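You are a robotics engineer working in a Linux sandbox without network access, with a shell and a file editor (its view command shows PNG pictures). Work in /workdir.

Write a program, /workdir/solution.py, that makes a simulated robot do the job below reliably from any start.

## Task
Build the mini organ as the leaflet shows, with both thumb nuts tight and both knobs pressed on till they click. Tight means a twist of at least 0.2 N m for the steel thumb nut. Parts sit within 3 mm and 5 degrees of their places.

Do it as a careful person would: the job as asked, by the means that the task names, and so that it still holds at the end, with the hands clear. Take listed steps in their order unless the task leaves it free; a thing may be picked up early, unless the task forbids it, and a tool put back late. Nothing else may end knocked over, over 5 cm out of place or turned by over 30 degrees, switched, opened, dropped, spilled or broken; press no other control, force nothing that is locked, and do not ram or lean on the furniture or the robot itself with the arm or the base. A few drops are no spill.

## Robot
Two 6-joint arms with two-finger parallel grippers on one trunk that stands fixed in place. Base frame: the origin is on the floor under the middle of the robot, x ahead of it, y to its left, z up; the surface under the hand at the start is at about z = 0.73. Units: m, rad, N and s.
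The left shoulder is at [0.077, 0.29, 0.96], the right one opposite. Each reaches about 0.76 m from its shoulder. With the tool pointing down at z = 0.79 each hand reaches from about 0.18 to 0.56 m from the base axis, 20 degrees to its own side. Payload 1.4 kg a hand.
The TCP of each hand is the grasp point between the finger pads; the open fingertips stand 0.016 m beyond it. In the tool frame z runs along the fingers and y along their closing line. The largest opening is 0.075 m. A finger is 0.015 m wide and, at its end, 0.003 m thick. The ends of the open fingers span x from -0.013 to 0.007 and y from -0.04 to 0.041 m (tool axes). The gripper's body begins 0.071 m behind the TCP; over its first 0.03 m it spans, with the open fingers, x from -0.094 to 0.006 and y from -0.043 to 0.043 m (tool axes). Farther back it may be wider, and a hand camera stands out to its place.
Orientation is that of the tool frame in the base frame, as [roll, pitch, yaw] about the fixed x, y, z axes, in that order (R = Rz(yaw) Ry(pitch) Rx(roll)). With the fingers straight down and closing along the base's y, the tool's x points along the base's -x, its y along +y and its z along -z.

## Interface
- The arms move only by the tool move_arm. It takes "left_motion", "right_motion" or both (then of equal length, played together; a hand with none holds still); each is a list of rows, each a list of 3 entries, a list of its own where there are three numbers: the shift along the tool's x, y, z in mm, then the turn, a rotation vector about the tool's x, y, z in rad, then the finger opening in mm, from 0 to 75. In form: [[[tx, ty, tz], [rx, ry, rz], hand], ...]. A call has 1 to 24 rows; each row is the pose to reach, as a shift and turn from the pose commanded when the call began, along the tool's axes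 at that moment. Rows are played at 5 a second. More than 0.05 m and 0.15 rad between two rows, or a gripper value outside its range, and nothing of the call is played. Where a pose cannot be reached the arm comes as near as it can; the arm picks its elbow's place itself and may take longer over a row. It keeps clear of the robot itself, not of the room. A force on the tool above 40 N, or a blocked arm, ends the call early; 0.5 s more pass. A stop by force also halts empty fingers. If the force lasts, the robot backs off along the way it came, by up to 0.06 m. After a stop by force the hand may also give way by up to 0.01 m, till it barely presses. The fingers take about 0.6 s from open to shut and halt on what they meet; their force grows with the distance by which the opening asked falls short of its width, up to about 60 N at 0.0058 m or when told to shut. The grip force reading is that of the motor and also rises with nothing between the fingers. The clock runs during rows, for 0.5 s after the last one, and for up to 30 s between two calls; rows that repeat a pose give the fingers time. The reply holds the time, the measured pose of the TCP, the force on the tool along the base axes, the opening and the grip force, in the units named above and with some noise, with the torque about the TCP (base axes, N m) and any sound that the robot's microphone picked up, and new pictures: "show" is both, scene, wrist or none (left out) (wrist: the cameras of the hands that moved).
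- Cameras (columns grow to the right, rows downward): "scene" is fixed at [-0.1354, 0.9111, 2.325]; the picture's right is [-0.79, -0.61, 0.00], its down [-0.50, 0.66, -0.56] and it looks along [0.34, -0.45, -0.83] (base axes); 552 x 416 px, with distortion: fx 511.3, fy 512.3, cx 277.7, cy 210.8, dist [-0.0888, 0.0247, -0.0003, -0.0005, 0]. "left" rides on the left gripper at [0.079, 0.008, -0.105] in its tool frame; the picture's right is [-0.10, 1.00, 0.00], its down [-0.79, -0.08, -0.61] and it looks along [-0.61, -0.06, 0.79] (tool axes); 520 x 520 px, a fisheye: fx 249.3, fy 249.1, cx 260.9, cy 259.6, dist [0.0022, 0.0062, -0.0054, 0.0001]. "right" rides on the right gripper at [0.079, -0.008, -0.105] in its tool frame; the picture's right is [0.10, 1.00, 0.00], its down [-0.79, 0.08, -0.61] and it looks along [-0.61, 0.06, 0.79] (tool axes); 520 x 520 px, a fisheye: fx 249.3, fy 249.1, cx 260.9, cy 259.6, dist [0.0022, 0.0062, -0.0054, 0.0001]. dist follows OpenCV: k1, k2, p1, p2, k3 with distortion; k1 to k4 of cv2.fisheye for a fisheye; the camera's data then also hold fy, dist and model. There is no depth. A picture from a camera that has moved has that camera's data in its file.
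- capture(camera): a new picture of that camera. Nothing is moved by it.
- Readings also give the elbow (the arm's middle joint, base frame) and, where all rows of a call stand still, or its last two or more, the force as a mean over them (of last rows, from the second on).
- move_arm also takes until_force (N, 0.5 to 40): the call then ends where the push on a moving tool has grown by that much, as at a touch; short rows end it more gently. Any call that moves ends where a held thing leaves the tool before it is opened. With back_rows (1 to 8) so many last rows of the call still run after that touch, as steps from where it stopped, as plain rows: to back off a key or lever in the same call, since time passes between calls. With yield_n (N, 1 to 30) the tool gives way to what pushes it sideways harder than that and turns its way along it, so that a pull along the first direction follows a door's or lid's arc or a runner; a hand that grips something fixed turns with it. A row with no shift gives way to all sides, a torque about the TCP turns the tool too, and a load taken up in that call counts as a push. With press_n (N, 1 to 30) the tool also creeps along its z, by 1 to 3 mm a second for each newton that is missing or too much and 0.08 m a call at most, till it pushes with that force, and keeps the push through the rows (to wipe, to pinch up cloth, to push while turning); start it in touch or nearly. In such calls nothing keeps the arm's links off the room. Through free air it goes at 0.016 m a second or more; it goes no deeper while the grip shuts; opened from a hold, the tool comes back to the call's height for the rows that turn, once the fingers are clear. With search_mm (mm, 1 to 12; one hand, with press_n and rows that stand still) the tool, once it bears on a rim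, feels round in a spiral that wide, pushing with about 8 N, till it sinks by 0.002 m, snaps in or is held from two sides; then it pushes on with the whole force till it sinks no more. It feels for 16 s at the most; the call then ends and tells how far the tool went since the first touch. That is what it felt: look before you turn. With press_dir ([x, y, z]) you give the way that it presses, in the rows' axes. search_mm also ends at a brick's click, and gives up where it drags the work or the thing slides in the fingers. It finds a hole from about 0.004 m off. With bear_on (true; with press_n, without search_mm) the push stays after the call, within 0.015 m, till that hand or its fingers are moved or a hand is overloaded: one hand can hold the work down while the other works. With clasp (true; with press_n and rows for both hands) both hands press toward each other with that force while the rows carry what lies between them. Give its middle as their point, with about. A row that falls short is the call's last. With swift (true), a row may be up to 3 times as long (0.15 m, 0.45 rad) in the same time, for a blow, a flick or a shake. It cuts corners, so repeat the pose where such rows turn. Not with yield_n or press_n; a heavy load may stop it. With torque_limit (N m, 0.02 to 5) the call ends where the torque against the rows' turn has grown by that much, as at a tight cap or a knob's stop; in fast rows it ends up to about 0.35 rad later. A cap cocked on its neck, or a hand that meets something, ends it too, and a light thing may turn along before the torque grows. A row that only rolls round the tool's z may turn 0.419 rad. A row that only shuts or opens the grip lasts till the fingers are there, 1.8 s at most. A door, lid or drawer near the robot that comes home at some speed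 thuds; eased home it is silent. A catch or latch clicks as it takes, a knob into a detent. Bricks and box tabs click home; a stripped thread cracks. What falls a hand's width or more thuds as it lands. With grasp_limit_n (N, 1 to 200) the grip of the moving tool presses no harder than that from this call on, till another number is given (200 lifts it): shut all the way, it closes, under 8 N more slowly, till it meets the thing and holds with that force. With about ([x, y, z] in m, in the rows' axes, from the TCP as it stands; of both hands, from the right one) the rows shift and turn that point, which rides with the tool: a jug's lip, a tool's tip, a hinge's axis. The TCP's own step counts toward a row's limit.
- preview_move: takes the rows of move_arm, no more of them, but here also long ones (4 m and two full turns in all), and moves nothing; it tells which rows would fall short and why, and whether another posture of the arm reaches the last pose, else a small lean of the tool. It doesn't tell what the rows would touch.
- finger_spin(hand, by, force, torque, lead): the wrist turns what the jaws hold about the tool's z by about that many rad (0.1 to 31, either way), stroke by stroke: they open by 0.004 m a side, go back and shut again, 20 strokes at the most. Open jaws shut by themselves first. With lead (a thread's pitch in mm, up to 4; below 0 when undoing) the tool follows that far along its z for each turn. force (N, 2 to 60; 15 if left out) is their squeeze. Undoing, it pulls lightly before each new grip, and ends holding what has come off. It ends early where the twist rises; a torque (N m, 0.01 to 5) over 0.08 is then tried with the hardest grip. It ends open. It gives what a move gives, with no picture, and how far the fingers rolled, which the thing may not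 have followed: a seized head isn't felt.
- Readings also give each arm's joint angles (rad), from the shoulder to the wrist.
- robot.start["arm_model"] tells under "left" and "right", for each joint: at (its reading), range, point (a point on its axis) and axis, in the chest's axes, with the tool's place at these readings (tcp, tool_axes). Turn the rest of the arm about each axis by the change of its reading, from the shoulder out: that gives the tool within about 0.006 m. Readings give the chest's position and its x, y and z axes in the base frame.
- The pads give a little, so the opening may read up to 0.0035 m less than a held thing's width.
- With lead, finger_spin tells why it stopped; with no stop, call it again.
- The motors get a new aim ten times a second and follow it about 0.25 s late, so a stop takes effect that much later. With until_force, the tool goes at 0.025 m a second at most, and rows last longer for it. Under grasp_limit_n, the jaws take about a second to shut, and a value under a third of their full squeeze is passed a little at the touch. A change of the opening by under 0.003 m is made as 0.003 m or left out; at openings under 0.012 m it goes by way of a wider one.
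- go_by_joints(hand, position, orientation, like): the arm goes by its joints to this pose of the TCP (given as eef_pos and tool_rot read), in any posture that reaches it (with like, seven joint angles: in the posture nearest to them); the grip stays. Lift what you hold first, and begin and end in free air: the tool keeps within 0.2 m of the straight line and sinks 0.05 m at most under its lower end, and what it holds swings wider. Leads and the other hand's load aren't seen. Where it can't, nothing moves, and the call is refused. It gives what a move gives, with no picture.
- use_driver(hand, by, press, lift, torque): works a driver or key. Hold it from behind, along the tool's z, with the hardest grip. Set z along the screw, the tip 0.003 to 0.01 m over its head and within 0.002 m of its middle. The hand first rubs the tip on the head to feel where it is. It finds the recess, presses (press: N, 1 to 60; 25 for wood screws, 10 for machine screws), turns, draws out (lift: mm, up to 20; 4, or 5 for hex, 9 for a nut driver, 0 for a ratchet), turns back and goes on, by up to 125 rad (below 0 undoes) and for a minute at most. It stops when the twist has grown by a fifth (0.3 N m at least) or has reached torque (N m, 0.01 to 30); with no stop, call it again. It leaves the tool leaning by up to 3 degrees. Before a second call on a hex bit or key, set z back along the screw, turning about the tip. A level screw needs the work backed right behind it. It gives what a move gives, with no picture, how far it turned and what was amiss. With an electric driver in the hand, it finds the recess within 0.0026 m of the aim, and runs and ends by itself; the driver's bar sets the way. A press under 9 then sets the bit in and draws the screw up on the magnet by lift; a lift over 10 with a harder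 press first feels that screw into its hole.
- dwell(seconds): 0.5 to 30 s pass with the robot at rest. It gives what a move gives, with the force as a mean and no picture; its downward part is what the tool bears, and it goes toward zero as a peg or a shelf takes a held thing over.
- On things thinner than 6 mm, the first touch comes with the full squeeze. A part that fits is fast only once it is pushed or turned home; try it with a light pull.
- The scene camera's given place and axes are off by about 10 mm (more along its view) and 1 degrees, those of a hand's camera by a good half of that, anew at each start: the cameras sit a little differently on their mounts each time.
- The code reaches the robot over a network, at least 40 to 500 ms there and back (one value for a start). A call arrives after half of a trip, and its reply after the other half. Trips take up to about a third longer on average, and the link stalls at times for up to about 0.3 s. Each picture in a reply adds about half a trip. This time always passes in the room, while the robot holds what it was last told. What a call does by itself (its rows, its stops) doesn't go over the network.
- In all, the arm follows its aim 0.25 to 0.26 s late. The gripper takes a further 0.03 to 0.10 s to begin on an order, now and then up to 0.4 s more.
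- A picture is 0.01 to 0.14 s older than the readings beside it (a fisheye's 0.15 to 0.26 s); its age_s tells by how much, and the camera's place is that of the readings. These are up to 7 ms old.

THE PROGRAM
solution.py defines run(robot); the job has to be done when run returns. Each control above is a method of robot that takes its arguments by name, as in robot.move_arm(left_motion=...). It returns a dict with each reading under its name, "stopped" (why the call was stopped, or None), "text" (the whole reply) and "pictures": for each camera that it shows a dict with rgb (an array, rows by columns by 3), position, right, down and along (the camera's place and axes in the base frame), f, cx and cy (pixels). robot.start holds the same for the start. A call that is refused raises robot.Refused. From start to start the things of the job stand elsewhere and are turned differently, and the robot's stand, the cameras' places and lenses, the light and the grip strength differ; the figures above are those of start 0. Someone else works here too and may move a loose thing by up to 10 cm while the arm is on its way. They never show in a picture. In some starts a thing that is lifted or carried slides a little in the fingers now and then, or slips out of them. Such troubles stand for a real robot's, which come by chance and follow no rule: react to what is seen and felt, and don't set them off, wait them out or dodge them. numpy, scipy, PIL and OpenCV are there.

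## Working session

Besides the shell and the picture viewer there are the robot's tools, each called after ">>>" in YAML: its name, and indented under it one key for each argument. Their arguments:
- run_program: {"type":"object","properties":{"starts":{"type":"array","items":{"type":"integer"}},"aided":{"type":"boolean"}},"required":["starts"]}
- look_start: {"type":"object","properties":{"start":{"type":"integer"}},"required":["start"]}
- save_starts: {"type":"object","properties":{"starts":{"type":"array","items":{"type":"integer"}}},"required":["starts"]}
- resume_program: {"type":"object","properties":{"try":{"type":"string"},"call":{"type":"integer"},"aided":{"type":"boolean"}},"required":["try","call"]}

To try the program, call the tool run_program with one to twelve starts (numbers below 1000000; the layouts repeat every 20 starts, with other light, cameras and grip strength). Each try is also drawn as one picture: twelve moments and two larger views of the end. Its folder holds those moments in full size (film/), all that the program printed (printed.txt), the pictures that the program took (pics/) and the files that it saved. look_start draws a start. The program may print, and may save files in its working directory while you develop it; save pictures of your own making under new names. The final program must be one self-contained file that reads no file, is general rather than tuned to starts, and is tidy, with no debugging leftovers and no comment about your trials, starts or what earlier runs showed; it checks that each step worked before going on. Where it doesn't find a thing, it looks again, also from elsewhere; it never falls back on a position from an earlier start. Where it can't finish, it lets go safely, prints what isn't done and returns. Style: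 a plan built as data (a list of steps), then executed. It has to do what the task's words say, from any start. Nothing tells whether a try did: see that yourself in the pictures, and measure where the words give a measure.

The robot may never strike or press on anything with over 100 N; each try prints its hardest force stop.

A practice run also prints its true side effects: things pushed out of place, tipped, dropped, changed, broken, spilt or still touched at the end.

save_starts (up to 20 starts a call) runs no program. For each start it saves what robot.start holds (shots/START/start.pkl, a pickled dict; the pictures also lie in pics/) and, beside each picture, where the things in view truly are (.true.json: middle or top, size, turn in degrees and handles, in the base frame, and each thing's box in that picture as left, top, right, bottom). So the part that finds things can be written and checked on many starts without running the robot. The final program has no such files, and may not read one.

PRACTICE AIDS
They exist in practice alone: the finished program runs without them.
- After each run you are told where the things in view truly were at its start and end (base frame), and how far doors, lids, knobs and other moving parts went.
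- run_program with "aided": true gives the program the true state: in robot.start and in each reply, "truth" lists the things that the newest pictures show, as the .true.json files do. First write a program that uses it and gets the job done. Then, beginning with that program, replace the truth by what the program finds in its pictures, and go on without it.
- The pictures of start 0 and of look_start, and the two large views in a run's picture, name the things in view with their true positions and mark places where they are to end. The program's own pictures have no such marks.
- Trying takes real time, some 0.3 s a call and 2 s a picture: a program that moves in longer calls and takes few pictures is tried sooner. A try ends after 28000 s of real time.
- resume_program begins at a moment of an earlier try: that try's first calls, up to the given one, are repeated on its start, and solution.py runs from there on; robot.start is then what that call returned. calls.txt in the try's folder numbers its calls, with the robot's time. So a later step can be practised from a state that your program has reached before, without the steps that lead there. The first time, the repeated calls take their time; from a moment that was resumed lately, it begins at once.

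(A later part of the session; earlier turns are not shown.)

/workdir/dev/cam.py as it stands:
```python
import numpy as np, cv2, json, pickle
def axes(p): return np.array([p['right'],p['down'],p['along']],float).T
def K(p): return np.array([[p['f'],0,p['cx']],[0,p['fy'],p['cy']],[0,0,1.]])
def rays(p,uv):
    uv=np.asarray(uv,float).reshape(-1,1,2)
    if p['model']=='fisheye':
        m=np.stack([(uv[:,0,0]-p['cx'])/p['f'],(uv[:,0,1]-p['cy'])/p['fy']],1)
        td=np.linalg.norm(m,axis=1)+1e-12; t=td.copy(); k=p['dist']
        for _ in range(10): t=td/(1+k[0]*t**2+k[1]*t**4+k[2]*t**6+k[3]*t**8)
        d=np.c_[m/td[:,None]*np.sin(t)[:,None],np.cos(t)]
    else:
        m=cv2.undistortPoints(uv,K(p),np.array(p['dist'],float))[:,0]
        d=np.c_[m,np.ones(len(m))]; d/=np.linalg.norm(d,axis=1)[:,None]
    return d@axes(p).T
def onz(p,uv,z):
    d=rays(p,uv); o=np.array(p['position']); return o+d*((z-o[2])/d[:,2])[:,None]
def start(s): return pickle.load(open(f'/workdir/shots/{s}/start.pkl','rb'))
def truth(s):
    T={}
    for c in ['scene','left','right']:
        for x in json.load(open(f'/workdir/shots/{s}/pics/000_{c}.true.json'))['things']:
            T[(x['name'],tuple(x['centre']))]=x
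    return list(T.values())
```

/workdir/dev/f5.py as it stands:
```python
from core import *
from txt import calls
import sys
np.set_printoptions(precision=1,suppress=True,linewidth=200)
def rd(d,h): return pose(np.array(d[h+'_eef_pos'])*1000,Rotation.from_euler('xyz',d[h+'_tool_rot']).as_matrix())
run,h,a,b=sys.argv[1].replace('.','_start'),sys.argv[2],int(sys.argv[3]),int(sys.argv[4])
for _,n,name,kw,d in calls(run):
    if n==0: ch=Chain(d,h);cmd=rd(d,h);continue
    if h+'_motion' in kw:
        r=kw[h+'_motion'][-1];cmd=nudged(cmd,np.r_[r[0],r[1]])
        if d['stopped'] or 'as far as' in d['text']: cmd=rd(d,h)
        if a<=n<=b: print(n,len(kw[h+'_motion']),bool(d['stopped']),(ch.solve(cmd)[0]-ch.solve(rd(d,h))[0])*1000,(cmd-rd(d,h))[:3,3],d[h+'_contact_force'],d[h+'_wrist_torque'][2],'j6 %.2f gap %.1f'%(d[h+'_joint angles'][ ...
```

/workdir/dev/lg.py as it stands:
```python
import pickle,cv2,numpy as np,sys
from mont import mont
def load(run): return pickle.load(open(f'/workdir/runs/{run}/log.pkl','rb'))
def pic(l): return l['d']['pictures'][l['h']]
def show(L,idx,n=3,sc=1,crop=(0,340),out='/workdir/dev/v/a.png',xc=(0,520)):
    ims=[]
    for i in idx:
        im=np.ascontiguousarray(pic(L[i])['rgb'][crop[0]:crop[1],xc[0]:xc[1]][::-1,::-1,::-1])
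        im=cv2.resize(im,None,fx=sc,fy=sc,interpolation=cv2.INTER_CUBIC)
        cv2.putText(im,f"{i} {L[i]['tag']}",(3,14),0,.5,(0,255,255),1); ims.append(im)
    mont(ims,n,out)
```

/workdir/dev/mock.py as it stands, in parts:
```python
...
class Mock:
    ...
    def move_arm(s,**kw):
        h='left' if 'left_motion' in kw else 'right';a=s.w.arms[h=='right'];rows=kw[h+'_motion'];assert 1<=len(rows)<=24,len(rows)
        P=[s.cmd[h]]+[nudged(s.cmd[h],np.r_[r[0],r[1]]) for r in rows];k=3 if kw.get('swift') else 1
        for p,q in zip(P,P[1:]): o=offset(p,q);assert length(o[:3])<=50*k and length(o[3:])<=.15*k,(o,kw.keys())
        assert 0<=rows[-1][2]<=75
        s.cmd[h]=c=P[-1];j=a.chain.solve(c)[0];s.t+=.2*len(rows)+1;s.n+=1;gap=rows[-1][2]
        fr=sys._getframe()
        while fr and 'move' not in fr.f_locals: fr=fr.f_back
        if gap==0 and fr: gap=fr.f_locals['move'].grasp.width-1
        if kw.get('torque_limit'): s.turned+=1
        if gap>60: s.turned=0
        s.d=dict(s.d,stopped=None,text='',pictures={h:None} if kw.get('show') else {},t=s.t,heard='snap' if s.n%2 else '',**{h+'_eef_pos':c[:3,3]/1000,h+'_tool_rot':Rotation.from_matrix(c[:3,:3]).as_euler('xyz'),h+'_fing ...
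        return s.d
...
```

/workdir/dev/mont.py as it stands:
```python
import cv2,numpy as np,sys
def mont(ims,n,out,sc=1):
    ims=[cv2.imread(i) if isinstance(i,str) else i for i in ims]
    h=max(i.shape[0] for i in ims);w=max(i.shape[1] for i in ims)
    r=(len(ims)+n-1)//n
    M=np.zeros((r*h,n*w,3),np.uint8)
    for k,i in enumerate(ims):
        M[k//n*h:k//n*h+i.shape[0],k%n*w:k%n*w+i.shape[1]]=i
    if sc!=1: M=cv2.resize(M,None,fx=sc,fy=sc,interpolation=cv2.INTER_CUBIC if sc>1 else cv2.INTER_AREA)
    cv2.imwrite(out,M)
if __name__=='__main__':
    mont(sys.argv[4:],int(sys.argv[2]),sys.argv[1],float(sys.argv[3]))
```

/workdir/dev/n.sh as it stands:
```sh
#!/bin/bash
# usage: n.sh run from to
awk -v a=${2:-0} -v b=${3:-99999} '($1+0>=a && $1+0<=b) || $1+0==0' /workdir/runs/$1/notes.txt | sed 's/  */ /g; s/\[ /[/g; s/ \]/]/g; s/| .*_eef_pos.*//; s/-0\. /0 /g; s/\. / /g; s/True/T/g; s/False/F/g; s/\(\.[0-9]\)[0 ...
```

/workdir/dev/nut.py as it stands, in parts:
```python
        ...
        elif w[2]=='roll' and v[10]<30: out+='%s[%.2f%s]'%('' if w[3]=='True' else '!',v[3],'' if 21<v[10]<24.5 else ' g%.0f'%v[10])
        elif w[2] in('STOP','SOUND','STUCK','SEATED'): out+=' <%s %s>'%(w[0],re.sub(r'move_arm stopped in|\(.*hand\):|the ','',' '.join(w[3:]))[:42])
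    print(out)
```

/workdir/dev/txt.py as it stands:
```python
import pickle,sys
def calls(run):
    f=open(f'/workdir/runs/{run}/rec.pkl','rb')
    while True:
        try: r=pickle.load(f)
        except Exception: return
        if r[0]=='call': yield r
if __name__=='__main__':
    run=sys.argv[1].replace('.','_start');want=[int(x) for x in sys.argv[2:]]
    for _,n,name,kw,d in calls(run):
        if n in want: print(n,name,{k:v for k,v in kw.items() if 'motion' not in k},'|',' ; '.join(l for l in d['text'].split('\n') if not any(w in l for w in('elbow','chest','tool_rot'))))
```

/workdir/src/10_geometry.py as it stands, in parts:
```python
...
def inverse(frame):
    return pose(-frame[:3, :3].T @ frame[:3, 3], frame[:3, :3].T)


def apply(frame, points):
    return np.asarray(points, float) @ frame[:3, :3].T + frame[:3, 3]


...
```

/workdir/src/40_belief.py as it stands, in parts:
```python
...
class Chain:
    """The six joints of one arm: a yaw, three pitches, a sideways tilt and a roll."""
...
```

```bash
cd /workdir/dev; for a in "012.12 59 75" "012.14 43 61 66 69" "012.0 94 110" "012.4 93" "012.6 94 128 170" "012.1 128 129 133"; do python txt.py $a | sed 's/ ; [a-z]*_\(contact_force\|wrist_torque\|finger_gap\|grip_force\|mean force\)[^;]*//g; s/joint angles/j/g; s/move_arm//' | cut -c1-520; done; python - <<'E'
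from core import *
from txt import calls
d=next(calls('012_start1'))[4];ch=Chain(d,'left');print(apply(inverse(ch.tool),ch.centre),ch.limits.T, apply(inverse(ch.tool),ch.points))
E
```

```text
59  {'swift': True, 'grasp_limit_n': 20, 'torque_limit': 0.2} | t: 174.1 ; left_eef_pos: [0.268, 0.4086, 0.937]; left_wrist_torque: [0.0, 0.02, -0.01]; left_grip_force: 0.0 ; left_j: [-0.445, -0.141, 0.0, 2.114, 0.981, 1.573, -0.178] ; right_eef_pos: [0.4438, -0.082, 0.8201]; right_wrist_torque: [-0.06, 0.0, 0.05]; right_grip_force: 16.5 ; right_j: [0.41, 0.688, 0.0, 1.555, 0.89, 1.525, 2.047] ; right hand out of reach, approached as far as the arm can: row 9 (row 9: joint 6 at its end (1 is at the shoulder); short
75  {'swift': True, 'show': 'wrist'} | t: 189.9 ; left_eef_pos: [0.268, 0.4087, 0.937]; left_wrist_torque: [-0.01, 0.01, 0.02]; left_grip_force: 0.0 ; left_j: [-0.447, -0.141, 0.0, 2.112, 0.981, 1.573, -0.178] ; right_eef_pos: [0.4436, -0.0881, 0.8105]; right_wrist_torque: [0.03, 0.03, -0.01]; right_grip_force: 0.0 ; right_j: [0.393, 0.7, 0.0, 1.578, 0.864, 1.515, 2.04] ; right joints allow a turn about the tool's z of: [0.0, -4.189] ; stops so far: 1, the hardest at 40 N ; stopped in row 1 (right hand): the force 
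43  {'show': 'wrist'} | t: 165.0 ; left_eef_pos: [0.2684, 0.4013, 0.938]; left_wrist_torque: [0.05, -0.01, 0.0]; left_grip_force: 0.1 ; left_j: [-0.442, -0.077, 0.0, 2.054, 1.054, 1.555, -0.119] ; right_eef_pos: [0.2295, 0.0985, 0.7891]; right_wrist_torque: [-0.03, -0.02, 0.01]; right_grip_force: 0.1 ; right_j: [1.197, 0.918, 0.0, 1.255, 0.935, 1.55, -0.375] ; right hand out of reach, approached as far as the arm can: row 5 (row 5: the arm would meet the robot's body; short by 0.006 m and 0.0 rad) ; right joints al
61  {'swift': True, 'torque_limit': 0.2, 'show': 'wrist'} | t: 206.7 ; left_eef_pos: [0.2684, 0.4015, 0.9381]; left_wrist_torque: [0.02, 0.03, 0.0]; left_grip_force: 0.2 ; left_j: [-0.443, -0.077, 0.0, 2.053, 1.054, 1.553, -0.119] ; right_eef_pos: [0.4458, -0.1319, 0.8174]; right_wrist_torque: [-0.02, -0.31, 0.01]; right_grip_force: 60.3 ; right_j: [0.311, 0.611, 0.0, 1.693, 0.817, 1.552, 2.047] ; right hand out of reach, approached as far as the arm can: row 6 (row 6: joint 6 at its end (1 is at the shoulder); sho
66  {'swift': True, 'show': 'wrist'} | t: 214.2 ; left_eef_pos: [0.2685, 0.4015, 0.9381]; left_wrist_torque: [0.04, -0.01, 0.05]; left_grip_force: 0.2 ; left_j: [-0.443, -0.077, 0.0, 2.053, 1.054, 1.553, -0.119] ; right_eef_pos: [0.4401, -0.1336, 0.8149]; right_wrist_torque: [-0.01, 0.01, 0.02]; right_grip_force: 0.1 ; right_j: [0.307, 0.609, 0.0, 1.707, 0.822, 1.545, 2.054] ; right hand out of reach, approached as far as the arm can: row 2 (row 2: joint 6 at its end (1 is at the shoulder); short by 0.003 m and 0.2
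69  {'swift': True, 'grasp_limit_n': 20, 'torque_limit': 0.2} | t: 218.8 ; left_eef_pos: [0.2685, 0.4016, 0.9381]; left_wrist_torque: [-0.01, 0.01, -0.01]; left_grip_force: 0.1 ; left_j: [-0.443, -0.077, 0.0, 2.051, 1.054, 1.553, -0.119] ; right_eef_pos: [0.4446, -0.1344, 0.8162]; right_wrist_torque: [0.01, 0.04, 0.03]; right_grip_force: 16.1 ; right_j: [0.304, 0.611, 0.0, 1.7, 0.817, 1.546, 2.056] ; right hand out of reach, approached as far as the arm can: row 2 (row 2: joint 6 at its end (1 is at the shoulder); 
94  {'swift': True, 'grasp_limit_n': 35, 'torque_limit': 0.2} | t: 300.8 ; left_eef_pos: [0.2725, 0.4061, 0.9354]; left_wrist_torque: [-0.01, 0.01, 0.01]; left_grip_force: 0.1 ; left_j: [-0.463, -0.096, 0.0, 2.079, 1.002, 1.527, -0.169] ; right_eef_pos: [0.428, -0.0886, 0.8144]; right_wrist_torque: [-0.09, 0.06, 0.04]; right_grip_force: 31.3 ; right_j: [0.606, 0.641, 0.0, 1.649, 0.848, 1.552, -2.049] ; right hand out of reach, approached as far as the arm can: row 2 (row 2: joint 6 at its end (1 is at the shoulder)
110  {'swift': True, 'show': 'wrist'} | t: 322.5 ; left_eef_pos: [0.2726, 0.4062, 0.9354]; left_wrist_torque: [0.02, -0.02, -0.01]; left_grip_force: 0.2 ; left_j: [-0.463, -0.096, 0.0, 2.079, 1.004, 1.527, -0.169] ; right_eef_pos: [0.429, -0.0865, 0.8159]; right_wrist_torque: [-0.03, 0.03, -0.02]; right_grip_force: 0.0 ; right_j: [0.611, 0.644, 0.0, 1.641, 0.852, 1.557, -2.049] ; right hand out of reach, approached as far as the arm can: row 4 (row 4: joint 6 at its end (1 is at the shoulder); short by 0.001 m and 
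93  {'swift': True, 'grasp_limit_n': 10, 'torque_limit': 0.2} | t: 284.5 ; left_eef_pos: [0.2708, 0.3994, 0.9374]; left_wrist_torque: [0.01, -0.01, 0.01]; left_grip_force: 0.0 ; left_j: [-0.428, -0.073, 0.0, 2.053, 1.049, 1.557, -0.117] ; right_eef_pos: [0.4224, -0.1127, 0.8178]; right_wrist_torque: [-0.03, -0.1, 0.09]; right_grip_force: 13.7 ; right_j: [0.372, 0.6, 0.0, 1.709, 0.853, 1.546, 2.044] ; right hand out of reach, approached as far as the arm can: row 9 (row 9: joint 6 at its end (1 is at the shoulder); 
94  {'show': 'wrist'} | t: 279.6 ; left_eef_pos: [0.1867, 0.2614, 0.9224]; left_wrist_torque: [-0.02, 0.04, 0.01]; left_grip_force: 0.1 ; left_j: [0.328, -0.536, 0.0, 2.426, 1.101, 1.698, 0.394] ; left hand out of reach, approached as far as the arm can: row 1 (row 1: the arm would meet the robot's body; short by 0.003 m and 0.017 rad) ; right_eef_pos: [0.2748, -0.3998, 0.9389]; right_wrist_torque: [0.0, -0.02, 0.01]; right_grip_force: 0.0 ; right_j: [-0.419, -0.098, 0.0, 2.066, 1.021, 1.543, -0.185] ; left joints 
128  {'swift': True, 'show': 'wrist'} | t: 347.9 ; left_eef_pos: [0.2626, 0.4024, 0.9359]; left_wrist_torque: [0.04, 0.0, -0.02]; left_grip_force: 0.2 ; left_j: [-0.445, -0.147, 0.0, 2.119, 1.005, 1.543, -0.225] ; right_eef_pos: [0.4307, -0.1746, 0.8139]; right_wrist_torque: [0.01, 0.0, 0.0]; right_grip_force: 0.0 ; right_j: [0.424, 0.541, 0.0, 1.819, 0.789, 1.567, -2.049] ; right hand out of reach, approached as far as the arm can: row 2 (row 2: joint 6 at its end (1 is at the shoulder); short by 0.002 m and 0.192
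170  {'swift': True, 'grasp_limit_n': 55} | t: 401.5 ; left_eef_pos: [0.2625, 0.4024, 0.9358]; left_wrist_torque: [-0.02, 0.02, -0.01]; left_grip_force: 0.0 ; left_j: [-0.445, -0.147, 0.0, 2.121, 1.005, 1.543, -0.225] ; right_eef_pos: [0.4248, -0.1665, 0.8056]; right_wrist_torque: [0.01, 0.02, -0.01]; right_grip_force: 0.0 ; right_j: [0.447, 0.574, 0.0, 1.798, 0.805, 1.552, -2.0] ; right joints allow a turn about the tool's z of: [4.189, 0.0] ; stops so far: 1, the hardest at 40 N ; stopped in row 3 (right hand): t
128  {'swift': True, 'torque_limit': 0.2, 'show': 'wrist'} | t: 372.3 ; left_eef_pos: [0.435, -0.0461, 0.8249]; left_wrist_torque: [0.06, 0.2, 0.02]; left_grip_force: 50.1 ; left_j: [0.653, 1.03, 0.0, 0.908, 1.143, 1.553, 1.51] ; right_eef_pos: [0.2806, -0.3945, 0.9391]; right_wrist_torque: [0.01, 0.01, 0.03]; right_grip_force: 0.0 ; right_j: [-0.421, -0.091, 0.0, 2.059, 1.014, 1.515, -0.119] ; left joints allow a turn about the tool's z of: [0.698, -0.524]
129  {'swift': True, 'torque_limit': 0.2, 'show': 'wrist'} | t: 376.0 ; left_eef_pos: [0.4251, -0.0408, 0.8146]; left_wrist_torque: [0.07, -0.34, 0.0]; left_grip_force: 49.7 ; left_j: [0.836, 1.105, 0.0, 0.801, 1.225, 1.573, -1.299] ; right_eef_pos: [0.2805, -0.3946, 0.9391]; right_wrist_torque: [0.0, 0.0, 0.06]; right_grip_force: 0.0 ; right_j: [-0.421, -0.091, 0.0, 2.059, 1.014, 1.515, -0.119] ; left joints allow a turn about the tool's z of: [0.698, -0.524]
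133  {'swift': True, 'grasp_limit_n': 10, 'torque_limit': 0.2} | t: 388.1 ; left_eef_pos: [0.4581, -0.0394, 0.8363]; left_wrist_torque: [-0.01, -0.04, -0.02]; left_grip_force: 0.1 ; left_j: [0.73, 1.332, 0.0, 0.25, 1.377, 1.62, -0.089] ; right_eef_pos: [0.2805, -0.3946, 0.9391]; right_wrist_torque: [-0.01, -0.02, 0.0]; right_grip_force: 0.1 ; right_j: [-0.421, -0.091, 0.0, 2.059, 1.016, 1.515, -0.119] ; left joints allow a turn about the tool's z of: [1.92, -2.094] ; stops so far: 1, the hardest at 40 N ; stopped i
[ -43.94   -0.05 -166.26] [[-2.58 -1.54  0.03 -1.54  0.03 -2.06]
 [ 3.02  2.06  3.05  1.54  3.11  2.06]] [[ 249.05  168.8    93.34]
 [ 231.48  158.72   52.57]
 [ 171.92  124.71 -202.38]
 [ -44.04    0.01 -240.32]
 [ -78.18  -19.8  -166.26]
 [ -43.94   -0.05 -131.02]]
```

```bash
cd /workdir; (W=120 dev/n.sh 012_start1 86 106; W=120 dev/n.sh 012_start9 93 112;  W=120 dev/n.sh 012_start13 109 112) | sed 's/roll T //; s/twist//; s/gap//' | cut -c1-100; cd dev; python f5.py 012.1 left 89 96
```

```text
 86 283 j6 1.29  -0.01 F [0.2, -0.4, -0.2] at [-1.6 -3.1 1.4]  37.8 0.0
 86 283 NUT ['cover', 'nut', 'case'] [[-0.3 -0.1 0.3]] [375.1 65.8] -0.9
 87 287 j6 -1.26  0.13 F [2.8, -0.9, 1.0] at [0.5 3.3 2.1]  24.6 8.5
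 88 290 j6 1.29  -0.02 F [1.9, 0.2, -0.2] at [-1.9 -2.6 0.2]  38.4 0.0
 88 290 NUT ['cover', 'nut', 'case'] [[-0.2 -0.1 -0.2]] [375.1 65.8] -0.9
 89 294 STOP move_arm stopped in row 4 (left hand): the torque grew by the amount asked; the command
 89 294 roll F j6 0.81  0.01 F [-3.7, 0.2, -0.4] at [-3.9 -2.5 1.6]  23.1 6.1
 90 295 j6 0.78  0.33 F [1.0, -1.5, 7.5] at [-3.6 -1.4 0.2]  22.3 47.4
 91 296 j6 0.76  0.25 F [-2.2, -0.8, 7.0] at [-3.9 -1.9 -0.]  22.3 47.6
 92 298 j6 0.73  0.30 F [-2.7, -0.3, 5.4] at [-4 -1.8 -0.]  22.3 47.3
 93 299 j6 0.71  0.34 F [-3.4, 0.4, 6.5] at [-4.2 -1.9 -0.1]  22.3 47.0
 94 300 j6 0.70  0.33 F [2.1, -2.0, 6.7] at [-4.1 -1.6 -0.2]  22.3 47.4
 95 302 j6 0.68  0.36 F [-0.8, -1.1, 6.9] at [-4.2 -1.7 0.]  22.3 47.0
 96 303 j6 0.67  0.37 F [-2.9, -1.3, 6.1] at [-4.2 -1.6 -0.1]  22.3 47.1
 97 304 j6 0.65  0.35 F [-0.8, -1.3, 7.6] at [-4.1 -1.7 -0.1]  22.3 47.4
 98 306 j6 0.64  0.38 F [-0.2, -1.0, 7.1] at [-4.3 -1.7 -0.1]  22.3 47.5
 99 307 j6 0.64  0.40 F [-1.0, -0.6, 8.1] at [-4.2 -1.5 -0.1]  22.3 47.4
100 308 j6 0.63  0.40 F [-0.9, -0.7, 7.0] at [-4.4 -1.6 -0.]  22.3 47.5
101 310 j6 0.62  0.35 F [0.9, 0.4, 9.6] at [-4.3 -1.6 -0.2]  22.3 47.3
102 311 j6 0.61  0.40 F [-0.7, -0.3, 5.9] at [-4.3 -1.6 -0.]  22.3 47.8
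103 312 j6 0.60  0.42 F [-0.7, 0.6, 7.1] at [-4.2 -1.4 -0.]  22.5 47.7
104 314 j6 0.61  0.05 F [-2.1, 1.2, 2.1] at [-4.5 -1.3 0.6]  22.3 47.1
106 317 SEATED nut T [-0.1 0.1 -0.3 -0.1 -0.1 0.]
106 317 PLAN ('nut', [193.0, 454.0], 'left', 'cost 5.6', [0.0, 0.0, 6.0], 'pitch 20', [264.0, 448.0]
 93 314 j6 1.28  0.00 F [1.3, -0.8, -0.2] at [-0.4 -0.7 -0.2]  38.2 0.1
 93 314 NUT ['nut', 'cover', 'case'] [[-0.2 -0.1 0.4]] [363.3 67.] -0.6
 94 319 STOP move_arm stopped in row 10 (left hand): the torque grew by the amount asked; the comman
 94 319 roll F j6 -0.75  0.03 F [0.0, 1.3, 1.4] at [0.1 1.3 0.6]  23.0 13.7
 95 320 j6 -0.78  0.21 F [0.5, -0.9, 8.2] at [0.5 -0.5 -0.6]  22.2 54.0
 96 321 j6 -0.80  0.28 F [-0.2, -0.2, 7.4] at [0.6 -0.5 -0.7]  22.2 53.9
 97 323 j6 -0.82  0.32 F [0.8, -0.3, 8.0] at [0.5 -0.5 -0.8]  22.2 53.6
 98 324 j6 -0.85  0.31 F [1.0, -0.9, 7.8] at [0.3 -0.4 -0.8]  22.5 53.8
 99 325 j6 -0.88  0.33 F [2.2, -1.7, 6.8] at [0.3 -0.5 -0.8]  22.5 53.4
100 327 j6 -0.90  0.30 F [1.0, -2.3, 7.1] at [0.3 -0.3 -0.8]  22.5 54.7
101 328 j6 -0.92  0.37 F [1.1, -1.1, 7.5] at [0.3 -0.4 -0.8]  22.5 53.8
102 329 j6 -0.94  0.35 F [-0.9, -0.4, 6.5] at [0.3 -0.3 -0.9]  22.5 53.4
103 330 j6 -0.95  0.39 F [-0.7, -0.5, 8.7] at [0.3 -0.4 -1.]  22.5 53.9
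104 332 j6 -0.96  0.43 F [-1.3, -0.7, 7.2] at [0.2 -0.4 -1.]  22.5 53.8
105 333 j6 -0.98  0.45 F [0.6, -1.6, 9.0] at [0.4 -0.3 -1.]  22.5 54.2
106 334 j6 -0.99  0.43 F [1.6, -1.4, 8.4] at [0.4 -0.4 -1.]  22.5 53.6
107 336 j6 -1.01  0.47 F [1.1, -0.7, 7.5] at [0.4 -0.3 -1.]  22.5 54.3
108 337 j6 -1.02  0.43 F [1.1, -1.3, 7.7] at [0.4 -0.4 -1.1]  22.5 54.2
109 339 j6 -1.02  0.07 F [-6.5, 3.0, 0.4] at [0.8 0.7 0.4]  22.5 53.8
111 342 SEATED nut T [0.3 -1 -1.1 0.4 0.1 0.]
111 342 search [237.9 513.2] ['nut']
112 347 search [297.9 603.2] ['nut']
109 355 j6 1.31  0.00 F [0.2, -1.0, 0.0] at [-3 0.2 0.6]  38.4 0.0
109 355 NUT ['nut', 'case', 'cover'] [[-0.4 0 0.3]] [397.8 45.1] -0.7
110 360 j6 -1.26  0.10 F [-1.9, 0.7, 0.3] at [0.7 3.5 0.5]  22.8 13.0
111 363 j6 1.30  -0.05 F [4.8, -1.9, -1.0] at [-2 0 -0.1]  37.6 0.2
111 363 NUT ['nut', 'case', 'cover'] [[-0.4 0 0.1]] [397.8 45.1] -0.7
112 369 STOP move_arm stopped in row 7 (left hand): the held thing left the tool; the commanded pose
112 369 roll F j6 -0.19  0.01 F [0.2, -1.1, -1.0] at [18.2 -9.2 1.7]  0.0 0.0
89 12 True [0. 0. 0. 0. 0. 0.] [0. 0. 0.] [-3.7, 0.2, -0.4] 0.01 j6 0.81 gap 23.1
90 3 False [  2.5  35.1  13.8 -24.8  36.8 -32.4] [ -3.8   7.3 -17.6] [1.0, -1.5, 7.5] 0.33 j6 0.78 gap 22.3
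91 3 False [  2.   34.3  13.6 -26.3  38.  -40. ] [ -3.2   7.9 -17.3] [-2.2, -0.8, 7.0] 0.25 j6 0.76 gap 22.3
92 3 False [  2.2  35.1  12.2 -25.9  37.6 -40.7] [ -3.    7.7 -17.3] [-2.7, -0.3, 5.4] 0.3 j6 0.73 gap 22.3
93 3 False [  2.3  35.8  10.7 -25.1  37.1 -42.6] [ -2.7   7.6 -17.2] [-3.4, 0.4, 6.5] 0.34 j6 0.71 gap 22.3
94 3 False [  3.4  37.9   8.5 -23.6  36.7 -45.5] [ -2.8   7.3 -17.5] [2.1, -2.0, 6.7] 0.33 j6 0.70 gap 22.3
95 3 False [  3.2  36.5   8.4 -24.1  36.  -46.7] [ -2.4   7.2 -16.9] [-0.8, -1.1, 6.9] 0.36 j6 0.68 gap 22.3
96 3 False [  3.6  34.9  12.2 -28.8  35.8 -49.3] [ -2.4   7.1 -17.2] [-2.9, -1.3, 6.1] 0.37 j6 0.67 gap 22.3
```

```bash
cd /workdir; F='pick.* T \|things +.*- \[\]\|carry TT\|shut'; echo == 18; W=140 dev/n.sh 012_start18 14 | grep -v "$F" | head -20; echo == 3;  W=140 dev/n.sh 012_start3 75 | grep -v "pick.* T \|things +.*- \[\]" | grep -v "carry TT" | head -36; echo == 7; W=140 dev/n.sh 012_start7 20 | grep -v "$F" | tail -32
```

```text
== 18
 15 71 search [338.2 491.2 738.] ['C/F key']
 17 79 search [490.7 492.2 738.] ['C/F key']
 18 83 search [643.2 493.3 738.] ['C/F key']
 19 87 search [344.1 -336.4 738.] ['C/F key']
 21 94 search [496.5 -335.3 738.] ['C/F key']
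 22 97 search [649 -334.3 738.] ['C/F key']
 23 100 search [340.6 160.1 738.] ['C/F key']
 25 108 search [339.4 325.6 738.] ['C/F key']
 26 111 search [645.5 162.3 738.] ['C/F key']
 27 115 search [644.3 327.8 738.] ['C/F key']
 28 118 search [342.9 -170.9 738.] ['C/F key']
 30 126 search [341.7 -5.4 738.] ['C/F key']
 31 130 search [647.8 -168.7 738.] ['C/F key']
 32 134 search [646.7 -3.2 738.] ['C/F key']
 33 137 search [493 161.2 738.] ['C/F key']
 35 146 search [491.9 326.7 738.] ['C/F key']
 36 149 search [495.4 -169.8 738.] ['C/F key']
 38 157 search [494.2 -4.3 738.] ['C/F key']
 39 160 handy [403.7 49.3] from [533.7 79.3]
 39 160 search [643.6 371.9] ['C/F key']
== 3
 76 230 STUCK the E/B key has slid in the fingers
 82 245 PLAN ('E/B key', [553.0, -76.0], 'right', 'cost 2.7', [-12.0, -3.0, 6.0], 'pitch 20', F)
 83 249 things + ['C/F key'] - ['E/B key']
 83 249 pick E/B key F moved [0 0 0 0 0 0.] miss [-6.8 -5 -12.5]
 83 249 PICK FAILED E/B key
 84 252 search [643 391 738.] []
 86 261 search [490 391 738.] []
 87 264 search [337 391 738.] []
 88 268 search [643 -443 738.] []
 90 275 search [490 -443 738.] []
 91 278 search [337 -443 738.] []
 92 282 search [643 57.4 738.] []
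 94 290 things + ['E/B key'] - ['C/F key']
 94 290 PLAN ('E/B key', [554.0, -79.0], 'right', 'cost 1.0', [-12.0, -3.0, 6.0], 'pitch 20', F)
100 309 PICK FAILED E/B key
101 311 PLAN ('E/B key', [553.0, -77.0], 'right', 'cost 3.2', [22.0, -3.0, 8.0], 'pitch 38', F)
103 318 PICK FAILED E/B key
104 320 PLAN ('E/B key', [553.0, -77.0], 'right', 'cost 3.5', [-2.0, -3.0, 5.0], 'pitch 10', [552.0, -80.0])
107 333 PICK FAILED E/B key
108 336 PLAN ('E/B key', [554.0, -77.0], 'right', 'cost 4.0', [-8.0, -3.0, 13.0], 'pitch 45', F)
115 353 shut [-1 -1 -0.8 0.2 0.2 -0.3] gap 15.2 of 16.6 57.9
122 372 SEATED E/B key T [-0.3 0.2 -0.3 0.4 -0.8 0.2]
122 372 PLAN ('high C key', [684.0, 308.0], 'left', 'cost 4.9', [-12.0, 0.0, 8.0], 'pitch 45', [552.0, -32.0])
128 388 shut [-0.4 -0.2 0.4 -0.2 0 0.] gap 21.5 of 22.3 57.9
134 403 PLAN ('high C key', [552.0, -31.0], 'right', 'cost 2.4', [-8.0, 0.0, 12.0], 'pitch 30', F)
141 422 shut [0.1 -1.1 0 -0.1 0 -0.2] gap 21.1 of 22.3 58.2
147 436 NOT ON high C key [[1 0.9 11.6]
 [1 0.8 10.3]]
149 441 things + [] - ['black key']
153 447 NOT ON high C key [[1.6 0.6 11.4]
 [1.6 0.8 10.4]]
157 455 NOT ON high C key [[1.1 0.1 10.6]
 [1.1 0 10.7]]
161 463 NOT ON high C key [[1 0.8 11.3]
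 [1.1 1.2 10.]]
165 471 NOT ON high C key [[1.3 1.2 11.7]
== 7
 [0.1 -0.4 9.1]]
 78 220 NOT ON C/F key [[0.3 -1.2 9.3]
 [0.3 -1.2 8.9]]
 82 228 NOT ON C/F key [[1 -0.5 9.2]
 [1 -0.5 8.9]]
 87 238 NOT ON C/F key [[-0.1 -1.3 9.4]
 [-0.1 -1 8.9]]
 91 246 NOT ON C/F key [[0.9 -0.6 9.7]
 [0.9 -0.6 9.2]]
 95 254 NOT ON C/F key [[0.3 -1.4 9.4]
 [0.3 -1.1 8.9]]
 95 254 STUCK the C/F key does not go on
100 267 PLAN ('C/F key', [479.0, 147.0], 'left', 'cost 1.2', [-8.0, 3.0, 10.0], 'pitch 5', F)
108 284 NOT ON C/F key [[0.6 0.6 22.6]
 [0.6 0.4 21.6]]
111 290 NOT ON C/F key [[0.5 0.6 22.6]
 [0.5 0.5 21.5]]
117 302 SEATED C/F key T [0.6 -0.3 -0.1 0 0 -0.3]
117 302 PLAN ('C/F key', [309.0, 100.0], 'left', 'cost 0.0', [-12.0, 3.0, 4.0], 'pitch 5', F)
127 325 SEATED C/F key T [-0.2 0.3 -0.2 0.2 -0.1 -0.2]
127 325 PLAN ('D/G/A key', [309.0, 156.0], 'left', 'cost 0.0', [-12.0, 0.0, 4.0], 'pitch 5', F)
137 349 SEATED D/G/A key T [0.2 -0.1 -0.9 -0.2 -0.4 0.]
137 349 PLAN ('D/G/A key', [486.0, 211.0], 'left', 'cost 0.1', [-12.0, 0.0, 4.0], 'pitch 5', F)
148 375 SEATED D/G/A key T [0.1 0.2 -0.7 0.2 -0.4 -0.1]
148 375 PLAN ('D/G/A key', [485.0, 99.0], 'left', 'cost 0.5', [-12.0, 0.0, 5.0], 'pitch 10', F)
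160 401 SEATED D/G/A key T [0.4 0 -0.6 -0.1 -0.3 -0.3]
160 401 PLAN ('E/B key', [309.0, 213.0], 'left', 'cost 1.2', [-8.0, -3.0, 10.0], 'pitch 5', F)
170 426 SEATED E/B key T [0.2 0.3 -1.1 -0.1 -0.6 0.3]
170 426 PLAN ('E/B key', [455.0, 322.0], 'left', 'cost 2.8', [-12.0, -3.0, 5.0], 'pitch 10', [336.0, 112.0])
179 449 PLAN ('E/B key', [336.0, 113.0], 'right', 'cost 0.6', [-12.0, -3.0, 5.0], 'pitch 10', F)
194 488 SEATED E/B key T [0 0.1 1.1 -0.1 -0.2 -0.2]
194 488 end cpu 64.4
```

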